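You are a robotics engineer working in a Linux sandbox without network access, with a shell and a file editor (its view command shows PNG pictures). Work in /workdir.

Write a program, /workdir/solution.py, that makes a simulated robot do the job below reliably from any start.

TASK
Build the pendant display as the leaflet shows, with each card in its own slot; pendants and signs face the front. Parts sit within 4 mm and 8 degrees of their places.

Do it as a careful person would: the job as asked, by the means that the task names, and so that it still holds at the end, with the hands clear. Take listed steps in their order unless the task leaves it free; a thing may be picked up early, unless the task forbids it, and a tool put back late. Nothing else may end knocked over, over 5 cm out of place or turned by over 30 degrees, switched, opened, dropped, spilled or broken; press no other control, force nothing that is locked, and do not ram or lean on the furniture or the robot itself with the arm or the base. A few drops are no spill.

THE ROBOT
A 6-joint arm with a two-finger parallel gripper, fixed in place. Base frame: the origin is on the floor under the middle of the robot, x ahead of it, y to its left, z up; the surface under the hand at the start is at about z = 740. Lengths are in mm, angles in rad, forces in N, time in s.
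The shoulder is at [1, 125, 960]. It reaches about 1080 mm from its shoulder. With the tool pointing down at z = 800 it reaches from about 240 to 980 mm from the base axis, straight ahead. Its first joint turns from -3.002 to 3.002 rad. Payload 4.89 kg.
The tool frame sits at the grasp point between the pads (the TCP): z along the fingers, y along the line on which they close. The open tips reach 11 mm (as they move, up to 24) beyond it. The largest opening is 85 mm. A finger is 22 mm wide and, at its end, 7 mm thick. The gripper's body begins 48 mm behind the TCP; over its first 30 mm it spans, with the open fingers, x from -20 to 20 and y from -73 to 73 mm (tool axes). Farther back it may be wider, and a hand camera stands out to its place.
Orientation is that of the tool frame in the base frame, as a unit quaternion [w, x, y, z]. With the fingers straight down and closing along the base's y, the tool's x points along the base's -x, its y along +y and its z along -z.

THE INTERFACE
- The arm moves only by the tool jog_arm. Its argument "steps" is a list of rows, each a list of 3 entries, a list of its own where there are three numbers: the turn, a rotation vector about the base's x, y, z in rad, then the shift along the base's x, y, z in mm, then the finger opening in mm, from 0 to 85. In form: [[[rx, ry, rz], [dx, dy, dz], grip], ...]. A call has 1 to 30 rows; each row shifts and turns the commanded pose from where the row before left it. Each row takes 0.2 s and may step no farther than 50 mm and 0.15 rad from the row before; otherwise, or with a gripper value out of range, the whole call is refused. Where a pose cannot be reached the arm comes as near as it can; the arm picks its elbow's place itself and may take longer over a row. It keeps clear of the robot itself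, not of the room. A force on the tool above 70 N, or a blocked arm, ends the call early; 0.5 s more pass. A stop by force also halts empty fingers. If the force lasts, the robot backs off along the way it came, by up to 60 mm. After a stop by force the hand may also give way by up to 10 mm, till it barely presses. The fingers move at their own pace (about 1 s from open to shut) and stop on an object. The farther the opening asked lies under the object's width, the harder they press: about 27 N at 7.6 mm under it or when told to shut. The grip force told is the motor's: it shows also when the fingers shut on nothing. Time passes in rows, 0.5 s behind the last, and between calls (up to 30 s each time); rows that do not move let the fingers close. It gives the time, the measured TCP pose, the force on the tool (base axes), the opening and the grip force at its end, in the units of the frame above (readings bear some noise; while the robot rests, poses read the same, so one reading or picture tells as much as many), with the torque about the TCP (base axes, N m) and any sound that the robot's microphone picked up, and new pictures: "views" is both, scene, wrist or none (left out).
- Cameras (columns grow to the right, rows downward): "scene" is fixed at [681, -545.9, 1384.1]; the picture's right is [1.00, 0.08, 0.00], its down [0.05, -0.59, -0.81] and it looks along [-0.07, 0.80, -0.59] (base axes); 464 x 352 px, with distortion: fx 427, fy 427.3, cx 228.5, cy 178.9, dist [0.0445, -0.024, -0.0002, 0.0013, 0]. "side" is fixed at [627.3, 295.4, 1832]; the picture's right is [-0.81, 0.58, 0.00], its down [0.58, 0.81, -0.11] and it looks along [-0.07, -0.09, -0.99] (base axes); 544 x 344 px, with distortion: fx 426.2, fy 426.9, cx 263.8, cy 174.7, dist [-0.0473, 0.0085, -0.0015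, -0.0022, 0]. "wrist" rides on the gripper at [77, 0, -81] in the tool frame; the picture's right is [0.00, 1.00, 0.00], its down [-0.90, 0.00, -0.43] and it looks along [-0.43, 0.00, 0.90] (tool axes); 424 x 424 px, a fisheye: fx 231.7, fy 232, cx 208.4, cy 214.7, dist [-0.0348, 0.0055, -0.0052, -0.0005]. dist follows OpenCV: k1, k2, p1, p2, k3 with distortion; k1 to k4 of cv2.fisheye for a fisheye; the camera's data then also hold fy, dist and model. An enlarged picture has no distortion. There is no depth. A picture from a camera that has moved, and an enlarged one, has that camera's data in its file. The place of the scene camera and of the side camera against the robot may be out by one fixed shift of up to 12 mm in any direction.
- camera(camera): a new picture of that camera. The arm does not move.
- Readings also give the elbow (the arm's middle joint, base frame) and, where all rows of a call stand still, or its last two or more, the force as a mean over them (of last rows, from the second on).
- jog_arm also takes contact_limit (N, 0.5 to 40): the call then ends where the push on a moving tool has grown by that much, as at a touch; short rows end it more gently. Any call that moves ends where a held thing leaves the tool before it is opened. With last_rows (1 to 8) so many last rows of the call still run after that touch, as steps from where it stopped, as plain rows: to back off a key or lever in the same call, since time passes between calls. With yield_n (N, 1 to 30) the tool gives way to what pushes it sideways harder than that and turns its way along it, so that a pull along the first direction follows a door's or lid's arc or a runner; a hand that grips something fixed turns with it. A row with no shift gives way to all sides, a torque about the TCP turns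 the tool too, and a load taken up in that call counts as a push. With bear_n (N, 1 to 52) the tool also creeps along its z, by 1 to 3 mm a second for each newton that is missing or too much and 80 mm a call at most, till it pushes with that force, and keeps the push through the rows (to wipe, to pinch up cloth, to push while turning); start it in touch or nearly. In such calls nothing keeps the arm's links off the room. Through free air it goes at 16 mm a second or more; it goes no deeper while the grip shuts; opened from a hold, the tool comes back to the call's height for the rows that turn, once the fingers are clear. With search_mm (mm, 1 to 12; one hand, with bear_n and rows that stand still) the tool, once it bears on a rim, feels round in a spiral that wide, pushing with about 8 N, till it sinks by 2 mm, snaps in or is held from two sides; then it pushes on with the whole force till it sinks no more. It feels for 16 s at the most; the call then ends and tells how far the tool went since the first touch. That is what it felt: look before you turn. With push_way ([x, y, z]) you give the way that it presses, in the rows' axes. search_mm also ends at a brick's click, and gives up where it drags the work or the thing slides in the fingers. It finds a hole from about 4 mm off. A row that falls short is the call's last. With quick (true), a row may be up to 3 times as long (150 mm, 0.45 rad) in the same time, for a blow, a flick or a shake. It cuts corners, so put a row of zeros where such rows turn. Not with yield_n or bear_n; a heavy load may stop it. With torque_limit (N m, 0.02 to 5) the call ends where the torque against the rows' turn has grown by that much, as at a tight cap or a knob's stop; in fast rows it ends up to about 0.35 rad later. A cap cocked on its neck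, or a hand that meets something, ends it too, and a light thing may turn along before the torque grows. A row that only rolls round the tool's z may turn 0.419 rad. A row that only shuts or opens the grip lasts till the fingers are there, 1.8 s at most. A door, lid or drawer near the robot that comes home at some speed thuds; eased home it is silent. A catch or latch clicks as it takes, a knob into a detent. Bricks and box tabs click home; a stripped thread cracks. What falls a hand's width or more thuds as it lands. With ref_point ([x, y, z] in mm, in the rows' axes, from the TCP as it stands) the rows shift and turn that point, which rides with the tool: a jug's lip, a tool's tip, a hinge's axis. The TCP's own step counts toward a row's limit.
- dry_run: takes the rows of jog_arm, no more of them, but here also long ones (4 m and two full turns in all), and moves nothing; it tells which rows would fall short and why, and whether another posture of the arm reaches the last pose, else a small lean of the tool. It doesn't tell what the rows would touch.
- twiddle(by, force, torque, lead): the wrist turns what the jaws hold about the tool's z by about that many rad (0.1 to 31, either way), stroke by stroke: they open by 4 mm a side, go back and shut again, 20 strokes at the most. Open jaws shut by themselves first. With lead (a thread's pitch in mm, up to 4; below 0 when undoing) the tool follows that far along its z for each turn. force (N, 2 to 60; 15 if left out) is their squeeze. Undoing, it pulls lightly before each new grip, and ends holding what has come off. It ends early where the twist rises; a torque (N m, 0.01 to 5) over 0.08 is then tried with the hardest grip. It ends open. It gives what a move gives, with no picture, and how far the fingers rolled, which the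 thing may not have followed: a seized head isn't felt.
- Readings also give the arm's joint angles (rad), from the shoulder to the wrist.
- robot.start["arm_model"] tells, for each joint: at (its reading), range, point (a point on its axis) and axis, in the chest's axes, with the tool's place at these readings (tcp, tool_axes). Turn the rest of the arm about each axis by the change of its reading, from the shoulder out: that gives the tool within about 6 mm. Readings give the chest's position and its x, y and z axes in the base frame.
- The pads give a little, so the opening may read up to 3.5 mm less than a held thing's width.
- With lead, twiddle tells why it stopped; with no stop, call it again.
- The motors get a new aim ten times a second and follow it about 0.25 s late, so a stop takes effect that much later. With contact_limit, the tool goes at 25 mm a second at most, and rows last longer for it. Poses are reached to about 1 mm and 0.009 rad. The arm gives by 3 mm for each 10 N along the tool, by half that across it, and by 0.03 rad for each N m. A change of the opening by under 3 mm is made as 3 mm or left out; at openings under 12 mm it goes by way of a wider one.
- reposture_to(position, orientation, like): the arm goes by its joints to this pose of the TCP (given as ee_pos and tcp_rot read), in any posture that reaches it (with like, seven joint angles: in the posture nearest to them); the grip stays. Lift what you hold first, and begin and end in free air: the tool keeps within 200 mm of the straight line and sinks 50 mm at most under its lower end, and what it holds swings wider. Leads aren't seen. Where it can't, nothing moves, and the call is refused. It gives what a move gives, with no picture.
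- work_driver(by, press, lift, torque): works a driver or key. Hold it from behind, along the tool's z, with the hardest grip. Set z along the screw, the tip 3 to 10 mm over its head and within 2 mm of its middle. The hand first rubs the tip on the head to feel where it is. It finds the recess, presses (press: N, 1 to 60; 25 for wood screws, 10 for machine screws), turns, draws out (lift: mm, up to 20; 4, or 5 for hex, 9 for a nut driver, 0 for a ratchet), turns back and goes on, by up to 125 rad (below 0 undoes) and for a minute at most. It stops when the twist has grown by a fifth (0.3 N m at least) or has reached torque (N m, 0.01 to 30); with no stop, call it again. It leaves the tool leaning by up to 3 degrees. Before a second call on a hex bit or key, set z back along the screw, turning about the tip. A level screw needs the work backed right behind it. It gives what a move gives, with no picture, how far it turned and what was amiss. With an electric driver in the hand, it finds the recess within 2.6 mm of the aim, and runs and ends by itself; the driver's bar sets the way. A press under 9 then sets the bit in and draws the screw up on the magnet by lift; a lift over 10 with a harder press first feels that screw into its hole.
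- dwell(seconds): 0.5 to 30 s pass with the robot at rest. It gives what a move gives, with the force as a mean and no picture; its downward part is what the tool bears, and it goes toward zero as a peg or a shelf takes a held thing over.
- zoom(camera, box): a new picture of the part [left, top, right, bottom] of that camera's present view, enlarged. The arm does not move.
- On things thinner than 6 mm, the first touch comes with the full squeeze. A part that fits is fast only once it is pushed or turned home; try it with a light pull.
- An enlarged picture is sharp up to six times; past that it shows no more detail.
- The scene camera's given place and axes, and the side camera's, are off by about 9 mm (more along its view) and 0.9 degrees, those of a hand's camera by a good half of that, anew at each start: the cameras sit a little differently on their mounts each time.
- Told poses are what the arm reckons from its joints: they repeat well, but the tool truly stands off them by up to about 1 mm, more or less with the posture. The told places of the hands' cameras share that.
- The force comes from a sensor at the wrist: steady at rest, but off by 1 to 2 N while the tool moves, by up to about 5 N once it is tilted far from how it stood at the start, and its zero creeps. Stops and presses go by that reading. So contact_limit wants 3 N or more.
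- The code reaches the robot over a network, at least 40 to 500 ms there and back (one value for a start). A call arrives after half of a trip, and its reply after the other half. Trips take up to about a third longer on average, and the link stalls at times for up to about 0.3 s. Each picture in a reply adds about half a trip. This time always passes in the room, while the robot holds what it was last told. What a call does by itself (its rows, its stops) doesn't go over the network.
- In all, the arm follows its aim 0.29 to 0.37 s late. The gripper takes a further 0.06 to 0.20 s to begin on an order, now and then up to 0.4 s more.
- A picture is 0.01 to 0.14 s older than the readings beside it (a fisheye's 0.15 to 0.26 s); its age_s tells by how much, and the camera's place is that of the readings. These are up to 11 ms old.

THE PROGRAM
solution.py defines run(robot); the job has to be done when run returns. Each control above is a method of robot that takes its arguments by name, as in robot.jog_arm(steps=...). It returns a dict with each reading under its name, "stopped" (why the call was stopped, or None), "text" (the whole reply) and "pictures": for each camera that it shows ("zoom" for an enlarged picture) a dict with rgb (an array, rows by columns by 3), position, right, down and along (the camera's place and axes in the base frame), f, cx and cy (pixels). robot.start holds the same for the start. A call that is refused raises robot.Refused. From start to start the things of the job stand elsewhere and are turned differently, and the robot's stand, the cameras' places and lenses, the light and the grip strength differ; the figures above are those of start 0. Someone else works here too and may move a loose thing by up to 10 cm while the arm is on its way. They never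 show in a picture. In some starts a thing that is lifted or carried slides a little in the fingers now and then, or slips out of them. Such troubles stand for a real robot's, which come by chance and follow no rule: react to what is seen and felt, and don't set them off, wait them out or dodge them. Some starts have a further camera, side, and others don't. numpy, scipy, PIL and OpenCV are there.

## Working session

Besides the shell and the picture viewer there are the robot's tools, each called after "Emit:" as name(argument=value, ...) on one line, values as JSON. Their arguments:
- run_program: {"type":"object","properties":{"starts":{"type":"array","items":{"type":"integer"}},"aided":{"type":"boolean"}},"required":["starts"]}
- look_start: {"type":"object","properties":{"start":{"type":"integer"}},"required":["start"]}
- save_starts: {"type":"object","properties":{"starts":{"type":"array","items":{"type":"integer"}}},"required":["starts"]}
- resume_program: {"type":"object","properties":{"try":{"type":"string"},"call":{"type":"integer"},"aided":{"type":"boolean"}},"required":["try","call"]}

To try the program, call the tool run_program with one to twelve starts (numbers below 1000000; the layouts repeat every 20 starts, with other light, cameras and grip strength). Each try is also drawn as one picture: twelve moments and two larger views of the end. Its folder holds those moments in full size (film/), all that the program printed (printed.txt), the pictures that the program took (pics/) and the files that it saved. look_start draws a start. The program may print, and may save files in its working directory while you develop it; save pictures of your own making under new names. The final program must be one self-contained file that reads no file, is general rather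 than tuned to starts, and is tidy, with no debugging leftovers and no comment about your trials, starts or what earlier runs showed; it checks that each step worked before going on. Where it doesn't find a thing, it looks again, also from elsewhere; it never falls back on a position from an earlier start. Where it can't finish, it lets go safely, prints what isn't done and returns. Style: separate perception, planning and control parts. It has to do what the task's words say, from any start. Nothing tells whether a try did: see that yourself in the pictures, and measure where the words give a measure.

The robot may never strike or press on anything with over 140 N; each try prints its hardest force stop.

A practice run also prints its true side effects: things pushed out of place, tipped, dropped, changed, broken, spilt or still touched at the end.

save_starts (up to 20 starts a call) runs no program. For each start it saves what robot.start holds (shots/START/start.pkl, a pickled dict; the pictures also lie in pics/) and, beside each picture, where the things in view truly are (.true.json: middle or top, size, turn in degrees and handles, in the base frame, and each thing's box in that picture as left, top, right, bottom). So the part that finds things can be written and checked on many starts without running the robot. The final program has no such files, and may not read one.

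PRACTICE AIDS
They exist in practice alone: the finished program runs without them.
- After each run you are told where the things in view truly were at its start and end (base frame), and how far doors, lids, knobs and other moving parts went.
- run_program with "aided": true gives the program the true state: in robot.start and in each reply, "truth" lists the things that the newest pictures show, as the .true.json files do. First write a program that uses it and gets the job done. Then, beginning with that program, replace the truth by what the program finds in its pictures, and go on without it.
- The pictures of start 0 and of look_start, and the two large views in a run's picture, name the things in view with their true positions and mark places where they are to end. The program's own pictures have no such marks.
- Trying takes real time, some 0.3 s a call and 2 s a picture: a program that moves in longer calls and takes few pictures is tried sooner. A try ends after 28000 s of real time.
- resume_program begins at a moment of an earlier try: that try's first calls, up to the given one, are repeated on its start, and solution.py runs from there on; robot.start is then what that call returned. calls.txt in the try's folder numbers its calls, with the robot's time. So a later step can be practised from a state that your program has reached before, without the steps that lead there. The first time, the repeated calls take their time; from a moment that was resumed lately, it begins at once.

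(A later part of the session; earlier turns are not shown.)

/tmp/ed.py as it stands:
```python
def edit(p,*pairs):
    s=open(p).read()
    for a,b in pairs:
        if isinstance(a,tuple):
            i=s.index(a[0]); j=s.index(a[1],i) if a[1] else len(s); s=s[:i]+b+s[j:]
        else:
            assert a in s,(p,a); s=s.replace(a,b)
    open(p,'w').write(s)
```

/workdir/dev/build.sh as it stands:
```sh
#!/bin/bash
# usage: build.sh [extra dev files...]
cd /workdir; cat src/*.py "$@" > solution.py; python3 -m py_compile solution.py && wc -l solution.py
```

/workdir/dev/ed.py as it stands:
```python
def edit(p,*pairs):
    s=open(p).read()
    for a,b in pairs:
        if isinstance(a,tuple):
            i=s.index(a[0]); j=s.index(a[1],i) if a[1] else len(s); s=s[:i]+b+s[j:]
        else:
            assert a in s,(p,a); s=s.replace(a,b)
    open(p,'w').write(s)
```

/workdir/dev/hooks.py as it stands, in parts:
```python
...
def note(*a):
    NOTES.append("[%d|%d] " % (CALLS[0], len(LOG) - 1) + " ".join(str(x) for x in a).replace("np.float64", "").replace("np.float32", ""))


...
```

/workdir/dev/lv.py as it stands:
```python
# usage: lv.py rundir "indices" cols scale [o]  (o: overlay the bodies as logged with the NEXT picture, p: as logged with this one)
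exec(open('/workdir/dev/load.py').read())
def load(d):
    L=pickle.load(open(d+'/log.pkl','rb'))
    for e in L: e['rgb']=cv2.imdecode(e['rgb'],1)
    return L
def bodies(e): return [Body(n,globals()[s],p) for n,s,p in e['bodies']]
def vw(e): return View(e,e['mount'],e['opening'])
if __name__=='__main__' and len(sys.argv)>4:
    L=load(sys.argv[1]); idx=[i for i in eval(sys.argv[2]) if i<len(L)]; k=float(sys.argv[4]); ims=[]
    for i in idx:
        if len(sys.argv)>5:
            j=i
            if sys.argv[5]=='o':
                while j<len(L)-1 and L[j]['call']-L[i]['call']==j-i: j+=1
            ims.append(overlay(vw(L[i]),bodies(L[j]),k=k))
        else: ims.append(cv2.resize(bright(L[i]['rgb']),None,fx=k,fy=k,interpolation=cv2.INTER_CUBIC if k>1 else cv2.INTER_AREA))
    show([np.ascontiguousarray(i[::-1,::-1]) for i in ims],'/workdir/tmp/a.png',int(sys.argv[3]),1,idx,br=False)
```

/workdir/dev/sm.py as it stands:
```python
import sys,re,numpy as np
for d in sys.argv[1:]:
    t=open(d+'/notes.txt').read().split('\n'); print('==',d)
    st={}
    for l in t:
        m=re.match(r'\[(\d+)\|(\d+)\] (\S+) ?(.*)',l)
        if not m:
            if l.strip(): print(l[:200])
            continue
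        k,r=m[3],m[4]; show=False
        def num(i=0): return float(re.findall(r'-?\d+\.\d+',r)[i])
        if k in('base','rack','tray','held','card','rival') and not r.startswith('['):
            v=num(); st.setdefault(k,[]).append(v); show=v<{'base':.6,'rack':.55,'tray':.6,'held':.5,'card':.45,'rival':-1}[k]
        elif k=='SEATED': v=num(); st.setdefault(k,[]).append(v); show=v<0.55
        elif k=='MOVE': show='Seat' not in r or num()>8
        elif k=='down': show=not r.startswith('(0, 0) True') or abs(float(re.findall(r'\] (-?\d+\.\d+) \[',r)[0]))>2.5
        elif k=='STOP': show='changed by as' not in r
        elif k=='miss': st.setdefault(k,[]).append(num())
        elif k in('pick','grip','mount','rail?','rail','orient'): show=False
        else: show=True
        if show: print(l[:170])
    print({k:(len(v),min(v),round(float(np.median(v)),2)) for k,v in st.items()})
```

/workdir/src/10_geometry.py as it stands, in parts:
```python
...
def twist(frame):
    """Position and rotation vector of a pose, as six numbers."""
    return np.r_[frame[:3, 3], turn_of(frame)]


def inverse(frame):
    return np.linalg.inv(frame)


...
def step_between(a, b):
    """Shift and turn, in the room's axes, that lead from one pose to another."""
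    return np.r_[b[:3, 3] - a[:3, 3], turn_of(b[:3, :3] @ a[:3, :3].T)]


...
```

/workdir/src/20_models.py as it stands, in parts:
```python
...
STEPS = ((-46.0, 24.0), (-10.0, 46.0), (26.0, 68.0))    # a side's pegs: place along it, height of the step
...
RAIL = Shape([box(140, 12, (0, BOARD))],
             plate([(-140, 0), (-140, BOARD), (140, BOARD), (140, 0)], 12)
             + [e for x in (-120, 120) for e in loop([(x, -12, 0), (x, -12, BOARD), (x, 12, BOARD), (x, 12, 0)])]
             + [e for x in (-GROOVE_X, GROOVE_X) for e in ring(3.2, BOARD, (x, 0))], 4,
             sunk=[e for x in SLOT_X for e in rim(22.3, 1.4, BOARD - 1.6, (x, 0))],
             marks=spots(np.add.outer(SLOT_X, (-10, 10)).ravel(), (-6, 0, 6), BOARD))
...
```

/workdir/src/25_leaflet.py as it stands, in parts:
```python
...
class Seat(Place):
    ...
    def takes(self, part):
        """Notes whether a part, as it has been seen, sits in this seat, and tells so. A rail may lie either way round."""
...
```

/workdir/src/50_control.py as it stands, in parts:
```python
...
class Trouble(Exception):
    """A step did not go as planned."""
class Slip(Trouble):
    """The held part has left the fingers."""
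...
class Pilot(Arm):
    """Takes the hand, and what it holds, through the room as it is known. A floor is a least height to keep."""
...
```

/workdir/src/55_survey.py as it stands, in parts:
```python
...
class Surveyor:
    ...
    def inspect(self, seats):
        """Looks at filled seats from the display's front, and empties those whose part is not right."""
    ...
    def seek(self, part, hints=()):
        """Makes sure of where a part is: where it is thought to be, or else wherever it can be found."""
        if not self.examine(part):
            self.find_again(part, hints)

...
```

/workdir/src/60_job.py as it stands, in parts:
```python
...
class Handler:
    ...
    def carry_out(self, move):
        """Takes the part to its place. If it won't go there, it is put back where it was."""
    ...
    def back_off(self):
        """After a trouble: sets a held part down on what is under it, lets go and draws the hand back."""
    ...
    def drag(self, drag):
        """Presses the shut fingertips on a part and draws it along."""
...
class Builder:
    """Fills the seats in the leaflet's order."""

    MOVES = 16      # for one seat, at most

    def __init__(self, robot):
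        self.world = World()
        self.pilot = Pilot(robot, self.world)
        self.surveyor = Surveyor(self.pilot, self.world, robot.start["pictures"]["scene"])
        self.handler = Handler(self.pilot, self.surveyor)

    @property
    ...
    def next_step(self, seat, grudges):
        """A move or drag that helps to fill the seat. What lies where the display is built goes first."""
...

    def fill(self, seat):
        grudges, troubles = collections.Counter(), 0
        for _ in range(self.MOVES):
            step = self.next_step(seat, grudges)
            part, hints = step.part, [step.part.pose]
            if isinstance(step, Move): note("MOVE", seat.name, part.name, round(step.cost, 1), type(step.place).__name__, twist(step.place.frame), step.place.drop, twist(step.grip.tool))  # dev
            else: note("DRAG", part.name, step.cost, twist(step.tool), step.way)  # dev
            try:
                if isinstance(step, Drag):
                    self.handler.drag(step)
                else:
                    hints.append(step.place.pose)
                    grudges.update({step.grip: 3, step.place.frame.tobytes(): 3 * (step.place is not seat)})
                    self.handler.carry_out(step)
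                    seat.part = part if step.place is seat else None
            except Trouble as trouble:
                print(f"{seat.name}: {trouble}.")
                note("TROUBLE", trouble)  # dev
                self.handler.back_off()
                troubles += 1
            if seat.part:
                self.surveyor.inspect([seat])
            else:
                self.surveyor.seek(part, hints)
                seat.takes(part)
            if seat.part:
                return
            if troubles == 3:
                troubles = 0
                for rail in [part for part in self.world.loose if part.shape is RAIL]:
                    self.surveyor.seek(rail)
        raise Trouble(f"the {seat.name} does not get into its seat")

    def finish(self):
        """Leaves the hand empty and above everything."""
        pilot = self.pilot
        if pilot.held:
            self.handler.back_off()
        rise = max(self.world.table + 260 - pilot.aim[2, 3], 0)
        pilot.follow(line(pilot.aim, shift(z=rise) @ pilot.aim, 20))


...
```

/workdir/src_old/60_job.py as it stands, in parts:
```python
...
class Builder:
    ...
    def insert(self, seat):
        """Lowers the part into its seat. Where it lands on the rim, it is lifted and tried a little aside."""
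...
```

```bash
cd /workdir && cat > tmp/e1.py <<'E'
import sys; sys.path.insert(0,'dev')
from ed import edit
edit('src/60_job.py',
 (("    def fill(self, seat):","    def finish("),
'''    def fill(self, seat):
        grudges = collections.Counter()
        for number in range(1, self.STEPS + 1):
            self.attempt(self.next_step(seat, grudges), seat, grudges)
            if seat.part:
                return
            if number % 4 == 0:
                for rail in [part for part in self.world.loose if part.shape is RAIL]:
                    self.surveyor.seek(rail)
        raise Trouble(f"the {seat.name} does not get into its seat")

    def attempt(self, step, seat, grudges):
        """Carries out a move or a drag, and sees where the part has got to."""
        part, hints, find = step.part, [step.part.pose], self.surveyor.seek
        if isinstance(step, Move): note("MOVE", seat.name, part.name, round(step.cost, 1), type(step.place).__name__, twist(step.place.frame), step.place.drop, twist(step.grip.tool))  # dev
        else: note("DRAG", part.name, step.cost, twist(step.tool), step.way)  # dev
        try:
            if isinstance(step, Drag):
                self.handler.drag(step)
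            else:
                hints.append(step.place.pose)
                grudges[step.place.frame.tobytes()] += 2 * (step.place is not seat)
                self.handler.carry_out(step)
                seat.part = part if step.place is seat else None
        except Trouble as trouble:
            print(f"{seat.name}: {trouble}.")
            note("TROUBLE", trouble)  # dev
            self.handler.back_off()
            if isinstance(trouble, Slip):
                find = self.surveyor.find_again
            elif isinstance(step, Move):
                grudges[step.grip] += 3
        if seat.part:
            self.surveyor.inspect([seat])
        else:
            find(part, hints)
            seat.takes(part)

'''),
("    MOVES = 16      # for one seat, at most","    STEPS = 16      # for one seat, at most"))
E
python3 tmp/e1.py; cat > dev/inject.py <<'E'


# ---------------------------------------------------------------- dev: injected slips
CHANCE = {"side": 0.5, "rail": 0.4, "header": 1.0, "nameplate": 1.0, "card": 0.15}
SKIP = lambda i, seat: False
_fly = Pilot.fly
_rng = []
_seen = set()


def fly(self, route):
    if not _rng:
        _rng.append(np.random.default_rng(int(self.wide.rgb.sum())))
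    rng, part = _rng[0], self.held
    if part and id(part) not in _seen:
        _seen.add(id(part))
        if rng.random() < CHANCE.get(part.name.split()[-1], 0):
            n = max(int(rng.uniform(0.15, 1.0) * len(route)), 1)
            rows, last = [], self.aim
            for i, f in enumerate(route[:n]):
                st = step_between(last, f); last = f
                rows.append([st[3:].tolist(), st[:3].tolist(), 0.0 if i < n - 2 else min(self.held_width + 25.0, 85)])
            rows += [[[0, 0, 0], [0, 0, 0], min(self.held_width + 25.0, 85)]] * 2
            for i in range(0, len(rows), 30):
                self.reading = self.robot.jog_arm(steps=rows[i:i + 30])
            self.aim = self.tool
            self.reading = self.robot.jog_arm(steps=[[[0, 0, 0], [0, 0, 0], min(self.held_width + 25.0, 85)]] * 2)
            note("DROP", part.name, list(twist(self.tool @ inverse(self.grasp)).round(3)))
            raise Slip("injected")
    _fly(self, route)


Pilot.fly = fly
E
dev/build.sh dev/hooks.py dev/inject.py
```

```text
2253 solution.py
```

Emit:
run_program(starts=[0,2,15,17], aided=true)

```text
start 0: the program ran to its end; ended at 1563 s after 515 calls; force stops 0; side effects: none; picture: runs/014_start0/film.png
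truly, at the start (base frame, mm): display base middle [645.0, 206.0, 749.0], turned -129.0 degrees; stepped side middle [393.0, 362.0, 810.0], turned -45.0 degrees; stepped side middle [501.0, 470.0, 810.0], turned -45.0 degrees; slotted rail middle [259.0, 501.0, 749.0], turned 44.0 degrees; slotted rail middle [373.0, 489.0, 767.0], turned 45.0 degrees; slotted rail middle [547.0, 334.0, 749.0], turned -129.0 degrees; header sign middle [482.0, 380.0, 773.0], turned -135.0 degrees; brass nameplate middle [761.0, -28.0, 773.0], turned -47.0 degrees; round pendant card middle [871.0, 74.0, 775.0], turned -47.0 degrees; bar pendant card middle [844.0, -49.0, 775.0], turned -47.0 degrees; ring pendant card middle [861.0, 163.0, 775.0], turned -47.0 degrees; diamond pendant card middle [834.0, 39.0, 775.0], turned -47.0 degrees; bar pendant card middle [747.0, 57.0, 775.0], turned -47.0 degrees; ring pendant card middle [959.0, 57.0, 775.0], turned -47.0 degrees; diamond pendant card middle [882.0, -14.0, 775.0], turned -47.0 degrees; round pendant card middle [784.0, 92.0, 775.0], turned -47.0 degrees
truly, at the end (base frame, mm): display base middle [645.0, 205.0, 749.0], turned -128.0 degrees; stepped side middle [577.0, 94.0, 814.0], turned -128.0 degrees; stepped side middle [738.0, 297.0, 814.0], turned -128.0 degrees; slotted rail middle [678.0, 179.0, 825.0], turned 52.0 degrees; slotted rail middle [622.0, 224.0, 781.0], turned 52.0 degrees; slotted rail middle [651.0, 202.0, 803.0], turned -129.0 degrees; header sign middle [482.0, 380.0, 773.0], turned -135.0 degrees; brass nameplate middle [761.0, -28.0, 773.0], turned -47.0 degrees; round pendant card middle [871.0, 74.0, 775.0], turned -47.0 degrees; bar pendant card middle [844.0, -49.0, 775.0], turned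 -47.0 degrees; ring pendant card middle [861.0, 163.0, 775.0], turned -47.0 degrees; diamond pendant card middle [834.0, 39.0, 775.0], turned -47.0 degrees; bar pendant card middle [747.0, 57.0, 775.0], turned -47.0 degrees; ring pendant card middle [959.0, 57.0, 775.0], turned -47.0 degrees; diamond pendant card middle [882.0, -14.0, 775.0], turned -47.0 degrees; round pendant card middle [784.0, 92.0, 775.0], turned -47.0 degrees
left side: injected.
left side: injected.
left side: the part slipped out of the fingers.
bottom rail: injected.
bottom rail: the fingers met something at the rail.
top rail: injected.
black ring card: injected.
Stopped: the black ring card can't be found.
Not in place: black ring card, black diamond card, black round card, black bar card, teal bar card, teal ring card, teal diamond card, teal round card, white round card, white bar card, white ring card, white diamond card, header, nameplate.

start 2: the program ran to its end; ended at 520 s after 202 calls; force stops 0; side effects: none; picture: runs/014_start2/film.png
truly, at the start (base frame, mm): display base middle [689.0, 127.0, 749.0], turned -130.0 degrees; stepped side middle [429.0, 256.0, 810.0], turned -45.0 degrees; stepped side middle [536.0, 363.0, 810.0], turned -45.0 degrees; slotted rail middle [372.0, 420.0, 767.0], turned 45.0 degrees; slotted rail middle [409.0, 383.0, 767.0], turned 45.0 degrees; slotted rail middle [445.0, 347.0, 767.0], turned 45.0 degrees; header sign middle [518.0, 274.0, 773.0], turned -135.0 degrees; brass nameplate middle [787.0, -132.0, 773.0], turned -46.0 degrees; round pendant card middle [895.0, -28.0, 775.0], turned -46.0 degrees; bar pendant card middle [871.0, -151.0, 775.0], turned -46.0 degrees; ring pendant card middle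 [882.0, 61.0, 775.0], turned -46.0 degrees; diamond pendant card middle [858.0, -63.0, 775.0], turned -46.0 degrees; bar pendant card middle [770.0, -48.0, 775.0], turned -46.0 degrees; ring pendant card middle [983.0, -42.0, 775.0], turned -46.0 degrees; diamond pendant card middle [908.0, -115.0, 775.0], turned -46.0 degrees; round pendant card middle [807.0, -12.0, 775.0], turned -46.0 degrees
truly, at the end (base frame, mm): display base middle [689.0, 127.0, 749.0], turned -130.0 degrees; stepped side middle [784.0, 216.0, 814.0], turned -130.0 degrees; stepped side middle [617.0, 17.0, 814.0], turned -130.0 degrees; slotted rail middle [720.0, 100.0, 825.0], turned 50.0 degrees; slotted rail middle [665.0, 146.0, 781.0], turned 50.0 degrees; slotted rail middle [693.0, 124.0, 803.0], turned 50.0 degrees; header sign middle [518.0, 274.0, 773.0], turned -135.0 degrees; brass nameplate middle [787.0, -132.0, 773.0], turned -46.0 degrees; round pendant card middle [895.0, -28.0, 775.0], turned -46.0 degrees; bar pendant card middle [871.0, -151.0, 775.0], turned -46.0 degrees; ring pendant card middle [882.0, 61.0, 775.0], turned -46.0 degrees; diamond pendant card middle [858.0, -63.0, 775.0], turned -46.0 degrees; bar pendant card middle [770.0, -48.0, 775.0], turned -46.0 degrees; ring pendant card middle [983.0, -42.0, 775.0], turned -46.0 degrees; diamond pendant card middle [908.0, -115.0, 775.0], turned -46.0 degrees; round pendant card middle [807.0, -12.0, 775.0], turned -46.0 degrees
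black round card: there is no free way for the arm.
Stopped: the black round card can't be found.
Not in place: black round card, black bar card, teal bar card, teal ring card, teal diamond card, teal round card, white round card, white bar card, white ring card, white diamond card, header, nameplate.

start 15: the program ran to its end; ended at 2308 s after 854 calls; force stops 0; side effects: none; picture: runs/014_start15/film.png
truly, at the start (base frame, mm): display base middle [631.0, 169.0, 749.0], turned -42.0 degrees; stepped side middle [396.0, 291.0, 810.0], turned -45.0 degrees; stepped side middle [503.0, 399.0, 810.0], turned -45.0 degrees; slotted rail middle [338.0, 455.0, 767.0], turned 45.0 degrees; slotted rail middle [375.0, 418.0, 767.0], turned 45.0 degrees; slotted rail middle [482.0, 237.0, 752.0], turned 48.0 degrees; header sign middle [485.0, 310.0, 773.0], turned -135.0 degrees; brass nameplate middle [752.0, -110.0, 773.0], turned -45.0 degrees; round pendant card middle [858.0, -4.0, 775.0], turned -45.0 degrees; bar pendant card middle [836.0, -128.0, 775.0], turned -45.0 degrees; ring pendant card middle [845.0, 84.0, 775.0], turned -45.0 degrees; diamond pendant card middle [822.0, -41.0, 775.0], turned -45.0 degrees; bar pendant card middle [734.0, -26.0, 775.0], turned -45.0 degrees; ring pendant card middle [946.0, -18.0, 775.0], turned -45.0 degrees; diamond pendant card middle [873.0, -92.0, 775.0], turned -45.0 degrees; round pendant card middle [771.0, 10.0, 775.0], turned -45.0 degrees
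truly, at the end (base frame, mm): display base middle [631.0, 170.0, 749.0], turned -42.0 degrees; stepped side middle [738.0, 94.0, 814.0], turned -42.0 degrees; stepped side middle [544.0, 267.0, 814.0], turned -42.0 degrees; slotted rail middle [634.0, 174.0, 803.0], turned -42.0 degrees; slotted rail middle [610.0, 147.0, 781.0], turned -42.0 degrees; slotted rail middle [405.0, 390.0, 770.0], turned 47.0 degrees; header sign middle [487.0, 309.0, 773.0], turned -135.0 degrees; brass nameplate middle [752.0, -110.0, 773.0], turned -45.0 degrees; round pendant card middle [858.0, -4.0, 775.0], turned -45.0 degrees; bar pendant card middle [836.0, -128.0, 775.0], turned -45.0 degrees; ring pendant card middle [845.0, 84.0, 775.0], turned -45.0 degrees; diamond pendant card middle [822.0, -41.0, 775.0], turned -45.0 degrees; bar pendant card middle [734.0, -26.0, 775.0], turned -45.0 degrees; ring pendant card middle [946.0, -18.0, 775.0], turned -45.0 degrees; diamond pendant card middle [873.0, -92.0, 775.0], turned -45.0 degrees; round pendant card middle [771.0, 10.0, 775.0], turned -45.0 degrees
left side: injected.
left side: injected.
top rail: the rail is not where it was.
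Stopped: the top rail does not get into its seat.
Not in place: top rail, black ring card, black diamond card, black round card, black bar card, teal bar card, teal ring card, teal diamond card, teal round card, white round card, white bar card, white ring card, white diamond card, header, nameplate.

start 17: the program ran to its end; ended at 1253 s after 461 calls; force stops 0; side effects: none; picture: runs/014_start17/film.png
truly, at the start (base frame, mm): display base middle [540.0, 178.0, 749.0], turned -45.0 degrees; stepped side middle [287.0, 256.0, 810.0], turned -45.0 degrees; stepped side middle [395.0, 363.0, 810.0], turned -45.0 degrees; slotted rail middle [230.0, 420.0, 767.0], turned 45.0 degrees; slotted rail middle [267.0, 383.0, 767.0], turned 45.0 degrees; slotted rail middle [304.0, 347.0, 767.0], turned 45.0 degrees; header sign middle [376.0, 274.0, 773.0], turned -135.0 degrees; brass nameplate middle [638.0, -133.0, 773.0], turned -50.0 degrees; round pendant card middle [752.0, -36.0, 775.0], turned -50.0 degrees; bar pendant card middle [720.0, -158.0, 775.0], turned -50.0 degrees; ring pendant card middle [747.0, 53.0, 775.0], turned -50.0 degrees; diamond pendant card middle [713.0, -69.0, 775.0], turned -50.0 degrees; bar pendant card middle [627.0, -47.0, 775.0], turned -50.0 degrees; ring pendant card middle [839.0, -57.0, 775.0], turned -50.0 degrees; diamond pendant card middle [760.0, -124.0, 775.0], turned -50.0 degrees; round pendant card middle [666.0, -14.0, 775.0], turned -50.0 degrees
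truly, at the end (base frame, mm): display base middle [540.0, 178.0, 749.0], turned -45.0 degrees; stepped side middle [458.0, 281.0, 814.0], turned -45.0 degrees; stepped side middle [642.0, 97.0, 814.0], turned -45.0 degrees; slotted rail middle [544.0, 182.0, 803.0], turned -45.0 degrees; slotted rail middle [518.0, 156.0, 781.0], turned 135.0 degrees; slotted rail middle [569.0, 208.0, 825.0], turned -45.0 degrees; header sign middle [376.0, 274.0, 773.0], turned -135.0 degrees; brass nameplate middle [638.0, -133.0, 773.0], turned -50.0 degrees; round pendant card middle [452.0, 217.0, 807.0], turned -45.0 degrees; bar pendant card middle [496.0, 176.0, 807.0], turned -45.0 degrees; ring pendant card middle [540.0, 136.0, 807.0], turned -45.0 degrees; diamond pendant card middle [703.0, -59.0, 777.0], turned -61.0 degrees; bar pendant card middle [480.0, 245.0, 829.0], turned -45.0 degrees; ring pendant card middle [521.0, 200.0, 829.0], turned -45.0 degrees; diamond pendant card middle [563.0, 158.0, 829.0], turned -45.0 degrees; round pendant card middle [605.0, 116.0, 829.0], turned -45.0 degrees
right side: injected.
teal round card: the part slipped out of the fingers.
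white diamond card: the part slipped out of the fingers.
Stopped: the white diamond card can't be found.
Not in place: white diamond card, header, nameplate.
```

```bash
cd /workdir && python3 dev/sm.py runs/014_* | sed 's/  */ /g' | cut -c1-150
```

```text
== runs/014_start0
[16|7] tray [(0.64), (0.39)]
[16|7] rack [(0.33), (0.82)]
[18|8] names 0 0.4060566238638463
[38|15] DROP side [(406.774), (358.32), (825.595), (0.001), (-0.005), (0.717)]
[38|15] TROUBLE injected
[48|19] hunt [((1.85), [332.0, 408.0, 780.0]), ((1.35), [392.0, 360.0, 807.0]), ((1.16), [745.0, 297.0, 812.0])]
[53|21] examine side [(0.78)] [ 0.25 0.509 0.422 0.013 -0.001 0.002]
[64|24] DROP side [(634.561), (367.651), (826.519), (-0.005), (0.003), (-0.075)]
[64|24] TROUBLE injected
[74|28] hunt [((2.21), [649.0, 296.0, 764.0]), ((1.45), [735.0, 298.0, 815.0]), ((1.28), [615.0, 346.0, 815.0])]
[80|30] examine side [(0.87)] [ 0.325 0.51 -0.293 0.008 0.002 0.005]
[80|30] MOVE left side side 25.9 Place [ 0. 0. 18. 0. 0. 3.142] 0.0 [36. 18.272 72.261 1.584 -1.584 0.914]
[89|32] STOP stopped in row 5: the held thing left the tool; the comman [ 0.8 -0.4 -0.1]
[89|32] TROUBLE the part slipped out of the fingers
[100|36] hunt [((2.11), [660.0, 280.0, 764.0]), ((2.04), [660.0, 280.0, 764.0]), ((1.52), [647.0, 300.0, 763.0])]
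[106|38] examine side [(0.81)] [ 0.455 0.513 0.08 0. -0.001 -0.003]
[106|38] MOVE left side side 23.8 Place [-50. 0. 18. 0. 0. 3.142] 0.0 [36. 17.289 76.511 1.76 -1.76 0.729]
[127|44] examine side [(0.78)] [-0.049 -0.784 -0.47 -0.002 -0. -0.009]
[133|46] examine rail [(0.94), (0.62)] [ 0.843 -0.239 -0.402 -0.002 0.001 -0.004]
[139|48] examine rail [(0.91), (0.55)] [ 1.469 0.858 -0.635 0.01 0.001 -0.005]
[145|50] examine rail [(0.9), (0.57)] [ 0.262 0.43 -0.485 0.002 -0.003 -0.004]
[169|60] MOVE right side side 15.7 Place [ 0. -25. 18. 0. 0. 0.] 0.0 [ 54. -19.922 122.144 -1.76 -1.76 -0.729]
[191|66] examine side [(0.82)] [ 0.117 1.133 -0.868 0.001 0.003 -0.003]
[211|75] down (0, 0) True [ 0.45 -0.136 5.783 0. -0.001 0.005] 5.8 [ 0. -0.2 -1.3]
[213|75] down (0, -4.5) True [-0.225 -4.142 9.959 0.003 -0.002 0.005] 10.0 [-0.4 0. 0.1]
[215|75] down (0, 0) True [ 0.81 -0.106 4.083 0. -0.001 0.005] 4.1 [-0.2 0.1 -0.6]
[219|76] base 0.48 [-0.172 -0.056 -0.089 -0. 0. -0.005]
[231|80] DROP rail [(572.281), (294.707), (823.639), (-0.004), (0.006), (-2.242)]
[231|80] TROUBLE injected
[241|84] hunt [((2.89), [547.0, 334.0, 749.0]), ((2.89), [547.0, 334.0, 749.0]), ((2.85), [548.0, 334.0, 749.0])]
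[246|86] examine rail [(0.94), (0.59)] [ 0.421 0.022 0.468 0.003 0.001 -0.001]
[251|88] TROUBLE the fingers met something at the rail
[258|90] examine rail [(0.19), (0.17)] [29.676 -5.37 -5.874 0.108 0.004 0.02 ]
[267|94] hunt [((2.61), [459.0, 300.0, 749.0]), ((2.37), [459.0, 300.0, 749.0]), ((2.26), [459.0, 300.0, 753.0])]
[272|96] examine rail [(0.9), (0.65)] [ 0.134 -0.009 0.608 -0.009 -0.002 0. ]
[293|106] down (0, 0) True [ 0.106 -0.27 5.817 -0.003 0.001 0.002] 5.8 [ 0.1 -0.6 0.3]
[297|107] base 0.59 [-0.456 0.073 -0.196 -0. -0. -0.001]
[297|107] SEATED bottom rail 0.44 [ 0.197 0.068 0.233 0.001 0.001 -0.003]
[302|109] examine rail [(0.94), (0.38)] [ 1.015 -0.521 6.575 0. -0.045 0.002]
[320|117] down (0, 0) True [-1.064 -0.496 6.286 -0.003 0.002 0.003] 6.3 [-0.9 0.1 0.3]
[324|118] base 0.59 [-0.522 0.542 0.118 -0. -0. -0.001]
[324|118] SEATED bottom rail 0.0 [-0.036 0.284 0.332 0. -0.001 -0.002]
[329|120] examine rail [(0.95), (0.71)] [ 1.279 -0.809 6.114 0.001 -0.045 0.002]
[335|122] examine rail [(0.9), (0.58)] [-0.162 0.103 -0.035 -0.001 -0. 0. ]
[340|124] examine rail [(0.91), (0.59)] [ 0.196 0.028 -0.002 0.002 0. -0. ]
[345|126] examine rail [(0.95), (0.49)] [-0.057 0.088 0.214 0. -0. -0. ]
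[363|134] down (0, 0) True [ 0.139 0.091 6.27 -0.004 0.001 0.001] 6.3 [-0.4 0. 0.6]
[367|135] base 0.59 [-0.511 0.289 -0.294 -0. -0. -0.002]
[367|135] SEATED bottom rail 0.0 [ 0.102 0.339 0.283 0. 0. -0.004]
[372|137] examine rail [(0.94), (0.39)] [ 0.971 -0.059 6.738 0.001 -0.045 0.003]
[426|161] MOVE top rail rail 5.0 Place [ 0. 0. 18. 0. 0. 0.] 0.0 [-122. 0. 28.931 0. 3.142 0. ]
[436|163] DROP rail [(258.093), (499.176), (792.275), (0.013), (0.008), (0.759)]
[436|163] TROUBLE injected
[446|167] hunt [((2.68), [258.0, 498.0, 749.0]), ((2.68), [259.0, 498.0, 749.0]), ((2.65), [258.0, 498.0, 749.0])]
[452|169] examine rail [(0.91), (0.49)] [-0.159 0.316 0.558 0.026 -0.002 0. ]
[452|169] MOVE top rail rail 4.9 Place [ 0. 0. 18. 0. 0. 3.142] 0.0 [122. -0. 28.931 -3.142 0. 0. ]
[473|175] examine rail [(0.84), (0.59)] [-0.694 0.544 0.634 -0.002 -0.003 0.002]
[512|190] DROP black ring card [(909.332), (113.739), (901.193), (-0.008), (0.001), (-0.824)]
[512|190] TROUBLE injected
{'base': (39, 0.48, 0.83), 'tray': (10, 0.63, 0.85), 'rack': (6, 0.63, 0.87), 'held': (30, 0.59, 0.91), 'miss': (30, 0.51, 1.29), 'rival': (8, 0.49, 0
== runs/014_start15
[16|7] tray [(0.68), (0.45)]
[16|7] rack [(0.36), (0.8)]
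[18|8] names 0 0.03139698051524742
[32|14] examine rail [(0.87), (0.68)] [ 0.003 -1.064 -0.001 -0.001 -0.002 0.001]
[43|17] DROP side [(504.283), (273.003), (826.898), (-0.004), (-0.001), (0.828)]
[43|17] TROUBLE injected
[53|21] hunt [((1.84), [451.0, 269.0, 818.0]), ((1.37), [449.0, 268.0, 819.0]), ((1.27), [542.0, 269.0, 811.0])]
[58|23] examine side [(0.72)] [ 0.317 0.18 0.18 0.004 -0.002 0.008]
[67|25] DROP side [(503.49), (397.384), (868.334), (0.003), (0.004), (0.792)]
[67|25] TROUBLE injected
[77|29] hunt [((1.93), [511.0, 413.0, 823.0]), ((1.42), [502.0, 399.0, 809.0]), ((1.35), [544.0, 267.0, 811.0])]
[82|31] examine side [(0.81)] [-0.499 -0.258 0.71 -0.003 0.001 0.005]
[100|36] MOVE right side side 8.7 Seat [130. 15. 8. 0. 0. 1.571] 0.0 [ 54. 0. 116.298 0. 3.142 0. ]
[168|63] MOVE top rail rail 19.6 Place [ 0. 26. 18. 0. 0. 0.] 3.0 [-122. -27.193 9. 0. 2.221 2.221]
[185|68] down (0, 0) True [ 0.049 2.521 -3.265 0.005 0.001 -0.001] -4.1 [-0.3 2.4 -0.8]
[194|70] examine rail [(0.36), (0.43)] [-6.493 13.856 14.227 1.655 -0.023 -0.005]
[202|74] hunt [((2.08), [377.0, 410.0, 770.0]), ((2.04), [377.0, 410.0, 770.0]), ((2.04), [378.0, 410.0, 769.0])]
[207|76] examine rail [(0.82), (0.43)] [ 0.242 -0.418 -0.195 -0.041 -0.001 -0.002]
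[207|76] MOVE top rail rail 16.4 Place [ 0. 0. 18. 0. 0. 0.] 3.0 [-0. 27.193 9. -0. 2.221 -2.221]
[227|85] down (0, 0) True [ 0.31 -1.895 -3.712 -0.004 0.001 0.003] -4.0 [ 0.1 -1.4 2.1]
[236|87] examine rail [(0.41), (0.55)] [ 4.184 4.574 5.017 1.679 -0.004 -0. ]
[236|87] MOVE top rail rail 16.9 Place [ 0. 0. 18. 0. 0. 3.142] 3.0 [ -0. -27.193 9. 0. 2.221 2.221]
[239|88] TROUBLE the rail is not where it was
[246|90] examine rail [(0.45), (0.43)] [-1.403 3.031 -6.57 -0.074 0.025 -0.01 ]
[255|94] hunt [((2.13), [424.0, 369.0, 769.0]), ((2.09), [424.0, 369.0, 769.0]), ((2.08), [424.0, 369.0, 769.0])]
[261|96] examine rail [(0.72), (0.42)] [ 0.035 -1.548 -0.752 -0.041 -0. 0. ]
[261|96] MOVE top rail rail 16.6 Place [ 0. -25. 18. 0. 0. 0.] 3.0 [-0. 27.193 9. -0. 2.221 -2.221]
[282|106] down (0, 0) True [-0.015 -4.909 -2.24 -0.001 0.005 -0.021] -5.0 [-0.1 -1.2 2.3]
[291|108] examine rail [(0.35), (0.37)] [ 6.683 10.221 12.856 1.646 0.004 0.001]
[299|112] hunt [((2.0), [441.0, 352.0, 769.0]), ((1.99), [441.0, 352.0, 769.0]), ((1.97), [441.0, 352.0, 769.0])]
[304|114] examine rail [(0.88), (0.35)] [ 0.265 -1.484 -0.413 -0.036 -0. -0.001]
[310|116] examine rail [(0.88), (0.32)] [-0.218 0.205 0.024 -0.001 -0. 0. ]
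[310|116] MOVE top rail rail 16.5 Place [ 0. 26. 18. 0. 0. 3.142] 3.0 [-0. 27.193 9. -0. 2.221 -2.221]
[335|128] down (0, 0) True [ 0.05 -3.581 -4.318 -0. 0.013 -0.008] -5.6 [-0.3 1.8 -0.7]
[344|130] examine rail [(0.45), (0.44)] [ 0.876 -1.872 1.754 -0.327 -0.002 0.017]
[353|134] hunt [((2.12), [381.0, 409.0, 770.0]), ((2.09), [381.0, 410.0, 770.0]), ((2.08), [381.0, 409.0, 770.0])]
[359|136] examine rail [(0.69), (0.44)] [-0.309 -0.878 -0.378 -0.017 -0. 0.001]
[359|136] MOVE top rail rail 16.6 Place [ 0. -25. 18. 0. 0. 3.142] 3.0 [ 0. -27.193 9. -1.571 -0. 0. ]
[377|144] down (0, 0) True [ 0.299 3.275 -0.971 0.002 0.005 -0.014] -2.9 [ 0.5 -1.5 2.5]
[385|146] examine rail [(0.4), (0.5)] [-7.031 11. 12.484 1.668 -0.012 0.009]
[394|150] hunt [((1.88), [442.0, 351.0, 770.0]), ((1.88), [442.0, 350.0, 770.0]), ((1.86), [442.0, 351.0, 770.0])]
[399|152] examine rail [(0.91), (0.75)] [-0.057 0.621 -0.247 0.023 -0.001 0. ]
[399|152] MOVE top rail rail 17.0 Place [ 0. 52. 18. 0. 0. 0.] 3.0 [ 0. -27.193 9. -1.571 -0. 0. ]
[420|162] down (0, 0) True [-0.286 3.888 -3.608 0.002 -0.012 -0.003] -5.3 [-0.3 1.4 -0.6]
[430|164] examine rail [(0.35), (0.39)] [-6.608 7.261 10.942 1.591 0.015 0.009]
[438|168] hunt [((2.13), [363.0, 428.0, 769.0]), ((2.13), [363.0, 428.0, 769.0]), ((2.12), [363.0, 428.0, 770.0])]
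[444|170] examine rail [(0.68), (0.44)] [-0.02 -1.72 -0.432 -0.043 0.001 -0. ]
[444|170] MOVE top rail rail 17.1 Place [ 0. 52. 18. 0. 0. 3.142] 3.0 [ 0. -27.193 9. -1.571 -0. 0. ]
[465|180] down (0, 0) False [ 0.566 3.067 -5.102 0.002 -0.009 0.022] -5.8 [ 0.4 -2. 6. ]
[473|182] examine rail [(0.33), (0.43)] [-6.262 4.963 11.077 1.453 0.01 0.011]
[482|186] hunt [((2.15), [385.0, 408.0, 770.0]), ((2.08), [386.0, 407.0, 769.0]), ((2.07), [385.0, 408.0, 770.0])]
[488|188] examine rail [(0.72), (0.41)] [-0.202 0.004 0.34 0.034 0. -0.001]
[494|190] examine rail [(0.72), (0.62)] [ 0.123 -0.046 -0.076 -0.001 -0. -0. ]
[494|190] MOVE top rail rail 18.4 Place [ 0. 0. 18. 0. 0. 3.142] 3.0 [ 0. -27.193 9. -1.571 -0. 0. ]
[515|200] down (0, 0) True [ 0.718 3.363 -2.251 0.001 -0.007 0.009] -3.9 [-0.2 -1.8 1.4]
[523|202] examine rail [(0.36), (0.47)] [-5.023 11.589 13.488 1.639 0.012 -0.009]
[532|206] hunt [((2.09), [425.0, 367.0, 770.0]), ((2.06), [425.0, 368.0, 770.0]), ((2.06), [425.0, 367.0, 770.0])]
[538|208] examine rail [(0.71), (0.44)] [-0.314 -1.528 -1.118 -0.076 0. 0.004]
[538|208] MOVE top rail rail 18.4 Place [ 0. 0. 18. 0. 0. 0.] 3.0 [-0. 27.193 9. -0. 2.221 -2.221]
[559|218] down (0, 0) True [ 0.02 -1.379 -3.769 -0.008 0.007 0.01 ] -3.6 [-0.1 -1.1 1.7]
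[568|220] examine rail [(0.46), (0.53)] [3.382 5.343 6.007 1.665 0.003 0.005]
[576|224] hunt [((2.09), [426.0, 367.0, 770.0]), ((2.05), [426.0, 367.0, 770.0]), ((2.05), [426.0, 367.0, 770.0])]
[582|226] examine rail [(0.71), (0.45)] [-0.062 -1.109 -0.753 -0.064 0.001 0.003]
[582|226] MOVE top rail rail 18.6 Place [ 0. -25. 18. 0. 0. 0.] 3.0 [-0. 27.193 9. -0. 2.221 -2.221]
[603|236] down (0, 0) True [-0.391 -3.925 -2.251 -0.002 0.001 -0.01 ] -4.3 [ 0.1 -1.3 1.8]
[612|238] examine rail [(0.35), (0.37)] [ 6.249 8.916 13.012 1.652 0.003 0.002]
[620|242] hunt [((1.9), [442.0, 351.0, 769.0]), ((1.87), [442.0, 351.0, 769.0]), ((1.86), [443.0, 350.0, 770.0])]
[625|244] examine rail [(0.88), (0.7)] [-0.025 1.51 -0.524 0.04 0. 0. ]
[625|244] MOVE top rail rail 18.5 Place [ 0. 78. 18. 0. 0. 0.] 3.0 [ 0. -27.193 9. -1.571 -0. 0. ]
[640|251] tray 0.0 [ 0. 0. 0. 0. 0. -0.]
[643|253] tray 0.0 [ 0. 0. 0. 0. 0. -0.]
[645|253] down (0, 0) True [ 0.473 2.602 -2.463 0.004 -0.006 -0.004] -3.6 [-0.9 2.3 -1.6]
[655|255] examine rail [(0.39), (0.49)] [-6.805 11.315 12.366 1.666 0.013 0.011]
[663|259] hunt [((2.07), [343.0, 448.0, 770.0]), ((2.06), [344.0, 447.0, 769.0]), ((2.04), [343.0, 448.0, 770.0])]
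[668|261] examine rail [(0.83), (0.36)] [ 0.028 -0.613 -0.446 -0.048 -0.001 0.002]
[673|263] examine rail [(0.71), (0.63)] [-0.02 0.023 0.09 -0.006 -0. 0. ]
[673|263] MOVE top rail rail 18.6 Place [ 0. -25. 18. 0. 0. 3.142] 3.0 [ 0. -27.193 9. -1.571 -0. 0. ]
[694|273] down (0, 0) True [-0.661 3.522 -2.932 0.009 0. -0.01 ] -4.5 [-0.6 -1.3 1.7]
[702|275] examine rail [(0.35), (0.5)] [-5.689 9.9 12. 1.638 0.002 0.007]
[711|279] hunt [((1.98), [441.0, 353.0, 770.0]), ((1.97), [441.0, 353.0, 770.0]), ((1.95), [442.0, 353.0, 770.0])]
[716|281] examine rail [(0.88), (0.55)] [-0.151 0.958 -0.148 0.035 -0.001 0.001]
[716|281] MOVE top rail rail 18.5 Place [ 0. 78. 18. 0. 0. 3.142] 3.0 [-0. 27.193 9. -0. 2.221 -2.221]
[732|289] tray 0.0 [ 0. -0. -0. 0. 0. 0.]
[734|289] down (0, 0) True [-0.435 -3.169 -1.75 0.003 -0.004 -0.017] -3.5 [-0.7 2.7 -2. ]
[743|291] examine rail [(0.37), (0.44)] [ 3.349 5.278 9.929 1.456 -0.006 -0.001]
[752|295] hunt [((2.05), [343.0, 448.0, 770.0]), ((2.05), [343.0, 448.0, 770.0]), ((2.03), [344.0, 448.0, 770.0])]
[757|297] examine rail [(0.83), (0.4)] [-0.084 -0.174 -0.443 -0.044 -0.001 -0. ]
[757|297] MOVE top rail rail 18.6 Place [ 0. 26. 18. 0. 0. 0.] 3.0 [-0. 27.193 9. -0. 2.221 -2.221]
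[780|308] down (0, 0) True [ 0.312 -4.077 -3.575 0. 0.004 -0.004] -5.4 [ 0. -0.5 1.3]
[789|310] examine rail [(0.36), (0.39)] [ 5.713 10.334 12.4 1.648 0.006 0.003]
[797|314] hunt [((2.05), [406.0, 387.0, 769.0]), ((2.05), [406.0, 387.0, 769.0]), ((2.03), [406.0, 387.0, 769.0])]
[803|316] examine rail [(0.72), (0.6)] [ 0.14 1.898 -1.103 0.095 0. 0. ]
[803|316] MOVE top rail rail 18.6 Place [ 0. 26. 18. 0. 0. 3.142] 3.0 [ 0. -27.193 9. -1.571 -0. 0. ]
[824|326] down (0, 0) True [ 0.467 3.464 -4.151 0.009 -0.012 0.016] -5.3 [ 0. -1.3 1.1]
[832|328] examine rail [(0.35), (0.46)] [-6.506 5.724 11.265 1.513 0.014 0.018]
[841|332] hunt [((2.11), [403.0, 389.0, 770.0]), ((2.1), [403.0, 390.0, 770.0]), ((2.07), [404.0, 388.0, 770.0])]
[847|334] examine rail [(0.72), (0.4)] [-0.23 -0.099 0.579 0.048 -0. -0.003]
[853|336] examine rail [(0.72), (0.6)] [-0.062 -0.178 -0.058 0.007 0.001 -0.001]
{'base': (32, 0.7, 0.8), 'tray': (62, 0.0, 0.88), 'rack': (1, 0.89, 0.89), 'held': (56, 0.61, 0.8), 'miss': (56, 0.24, 2.66), 'rival': (4, 0.41, 0.48)
== runs/014_start17
[16|7] tray [(0.67), (0.44)]
[16|7] rack [(0.36), (0.75)]
[18|8] names 0 0.20401010072065462
[60|23] DROP side [(587.603), (156.416), (900.597), (0.006), (-0.0), (0.776)]
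[60|23] TROUBLE injected
[70|27] hunt [((1.46), [549.0, 185.0, 824.0]), ((1.09), [391.0, 232.0, 818.0]), ((1.07), [410.0, 238.0, 815.0])]
[75|29] examine side [(0.76)] [ 0.586 0.462 0.38 0.006 -0.003 0.004]
[277|100] down (0, 0) True [ 0.634 0.411 10.678 0.005 -0.004 0.003] 10.7 [-0.8 0.7 0.1]
[279|100] down (0, -4.5) True [ 0.478 -4.538 13.878 0.005 -0.004 0.003] 13.9 [-0.8 0. 0.8]
[311|108] STOP stopped in row 9: the held thing left the tool; the comman [-0.8 -0.3 -0.1]
[311|108] TROUBLE the part slipped out of the fingers
[321|112] hunt [((1.59), [669.0, -14.0, 775.0]), ((1.59), [669.0, -14.0, 774.0]), ((1.55), [669.0, -13.0, 774.0])]
[326|114] examine teal round card [(0.83)] [ 0.543 -0.008 2.125 0.013 -0.006 0.007]
[360|124] down (0, 0) True [-0.131 0.201 4.025 -0.006 -0.001 -0.002] 4.0 [-0.3 0.2 0.6]
[380|130] down (0, 0) True [ 0.598 -0.073 3.992 0. 0.002 0. ] 4.0 [-0.6 0.4 0.9]
[413|139] STOP stopped in row 5: the held thing left the tool; the comman [0.1 0. 0. ]
[413|139] TROUBLE the part slipped out of the fingers
[423|143] hunt [((1.75), [562.0, -209.0, 760.0]), ((1.73), [505.0, -151.0, 762.0]), ((1.73), [503.0, -151.0, 760.0])]
[428|145] examine white diamond card [(0.24)] [ 1.021 -2.333 -2.717 -0.064 0.053 -0.046]
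[434|147] examine white diamond card [(0.24)] [-3.837 -0.045 3.982 -0.057 0.051 -0.045]
[441|150] hunt [((2.13), [1274.0, -114.0, 755.0]), ((2.11), [1248.0, -116.0, 764.0]), ((2.09), [1249.0, -104.0, 766.0])]
[441|150] examine white diamond card [0.0] [-0. -0. 0. -0. 0. 0.]
[441|150] examine white diamond card [0.0] [ 0. 0. -0. 0. -0. 0.]
[449|153] hunt [((1.51), [715.0, -67.0, 777.0]), ((1.51), [581.0, 92.0, 807.0]), ((1.45), [587.0, -227.0, 757.0])]
[454|155] examine white diamond card [(0.17)] [-1.558 -0.631 2.643 0.011 -0.025 0.041]
[460|157] examine white diamond card [(0.19)] [-1.066 1.849 1.285 -0.005 0.003 0.008]
{'base': (60, 0.68, 0.82), 'held': (39, 0.51, 0.76), 'miss': (39, 0.22, 0.73), 'rival': (16, 0.44, 0.65), 'SEATED': (16, 0.63, 0.79), 'rack': (31, 0.6
== runs/014_start2
[16|7] tray [(0.65), (0.42)]
[16|7] rack [(0.31), (0.75)]
[18|8] names 0 0.23146389829322678
[190|74] TROUBLE there is no free way for the arm
[191|74] TROUBLE there is no free way for the arm
[193|74] TROUBLE there is no free way for the arm
[201|76] examine black round card [(0.44)] [ 1.281 -3.91 -1.296 0. -0.049 0.015]
{'base': (26, 0.69, 0.81), 'held': (19, 0.6, 0.9), 'miss': (19, 0.28, 0.9), 'rival': (7, 0.42, 0.49), 'SEATED': (7, 0.72, 0.81), 'rack': (6, 0.64, 0.6
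```

```bash
cd /workdir && sed -n '/^\[191|66\]/,/^\[258|90/p' runs/014_start0/notes.txt | grep -v "orient\|STOP"| sed 's/  */ /g' | cut -c1-130; python3 dev/lv.py runs/014_start0 "[65,66,75,76,85,86,87,88,89,90,107,108]" 4 0.75 o
```

```text
[191|66] examine side [(0.82)] [ 0.117 1.133 -0.868 0.001 0.003 -0.003]
[191|66] MOVE right side side 0.2 Seat [130. 15. 8. 0. 0. 1.571] 0.0 [20. 0. 70.298 0. 3.142 0. ]
[193|67] pick side [-0.016 -0.134 0.037 0. 0.001 0. ]
[197|69] pick side [0.005 0.004 0.076 0. 0.001 0.002]
[199|69] grip 11.8 [0.1 0. 0.3]
[203|71] base 0.9 [ 0.488 0.374 0.132 0. -0. 0.003]
[203|71] held 0.66 [-0.275 0.076 -0.297 0. 0. -0. ]
[203|71] miss 1.56 [-1.413 0.49 55.876 0. -0.002 -0.006]
[206|73] base 0.92 [-0.665 -0.108 0.083 0. 0. -0. ]
[206|73] held 0.79 [-0.221 0.039 -0.343 0.001 0. -0.002]
[206|73] miss 1.26 [-0.935 0.63 -0.362 0. -0.002 -0.004]
[209|75] base 0.92 [0.293 0.034 0.026 0. 0. 0. ]
[209|75] held 0.77 [-0.211 0.008 -0.378 0. 0. -0.002]
[209|75] miss 0.51 [-0.215 -0.213 -0.853 0.001 -0.002 0.005]
[211|75] down (0, 0) True [ 0.45 -0.136 5.783 0. -0.001 0.005] 5.8 [ 0. -0.2 -1.3]
[213|75] down (0, -4.5) True [-0.225 -4.142 9.959 0.003 -0.002 0.005] 10.0 [-0.4 0. 0.1]
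[215|75] down (0, 0) True [ 0.81 -0.106 4.083 0. -0.001 0.005] 4.1 [-0.2 0.1 -0.6]
[219|76] base 0.48 [-0.172 -0.056 -0.089 -0. 0. -0.005]
[219|76] rival 0.67
[219|76] SEATED right side 0.73 [ 2.498 1.267 0.513 0.014 0.006 -0.005]
[219|76] MOVE bottom rail rail 0.0 Seat [ 0. -31. 32. 0. 0. 0.] 0.0 [-0. 0. 28.931 0. 3.142 0. ]
[223|78] pick rail [ 0.174 0.224 0.075 0. -0.001 0. ]
[226|80] pick rail [-0.216 0.275 0.216 -0. -0. 0. ]
[228|80] grip 24.1 [-0.4 -0.2 0.4]
[231|80] DROP rail [(572.281), (294.707), (823.639), (-0.004), (0.006), (-2.242)]
[231|80] TROUBLE injected
[241|84] base 0.7 [ 0.25 -0.05 0.084 0. -0. -0.001]
[241|84] tray 0.9 [-0.33 0.053 -0.407 0. 0. -0. ]
[241|84] rack 0.87 [ 0.588 0.071 -0.163 -0. -0. -0.001]
[241|84] hunt [((2.89), [547.0, 334.0, 749.0]), ((2.89), [547.0, 334.0, 749.0]), ((2.85), [548.0, 334.0, 749.0])]
[246|86] examine rail [(0.94), (0.59)] [ 0.421 0.022 0.468 0.003 0.001 -0.001]
[246|86] MOVE bottom rail rail 0.0 Seat [ 0. -31. 32. 0. 0. 0.] 0.0 [-0. 0. 28.931 0. 3.142 0. ]
[250|88] pick rail [ 0.104 0.13 0.076 0. -0.001 0. ]
[251|88] TROUBLE the fingers met something at the rail
[258|90] examine rail [(0.19), (0.17)] [29.676 -5.37 -5.874 0.108 0.004 0.02 ]
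```

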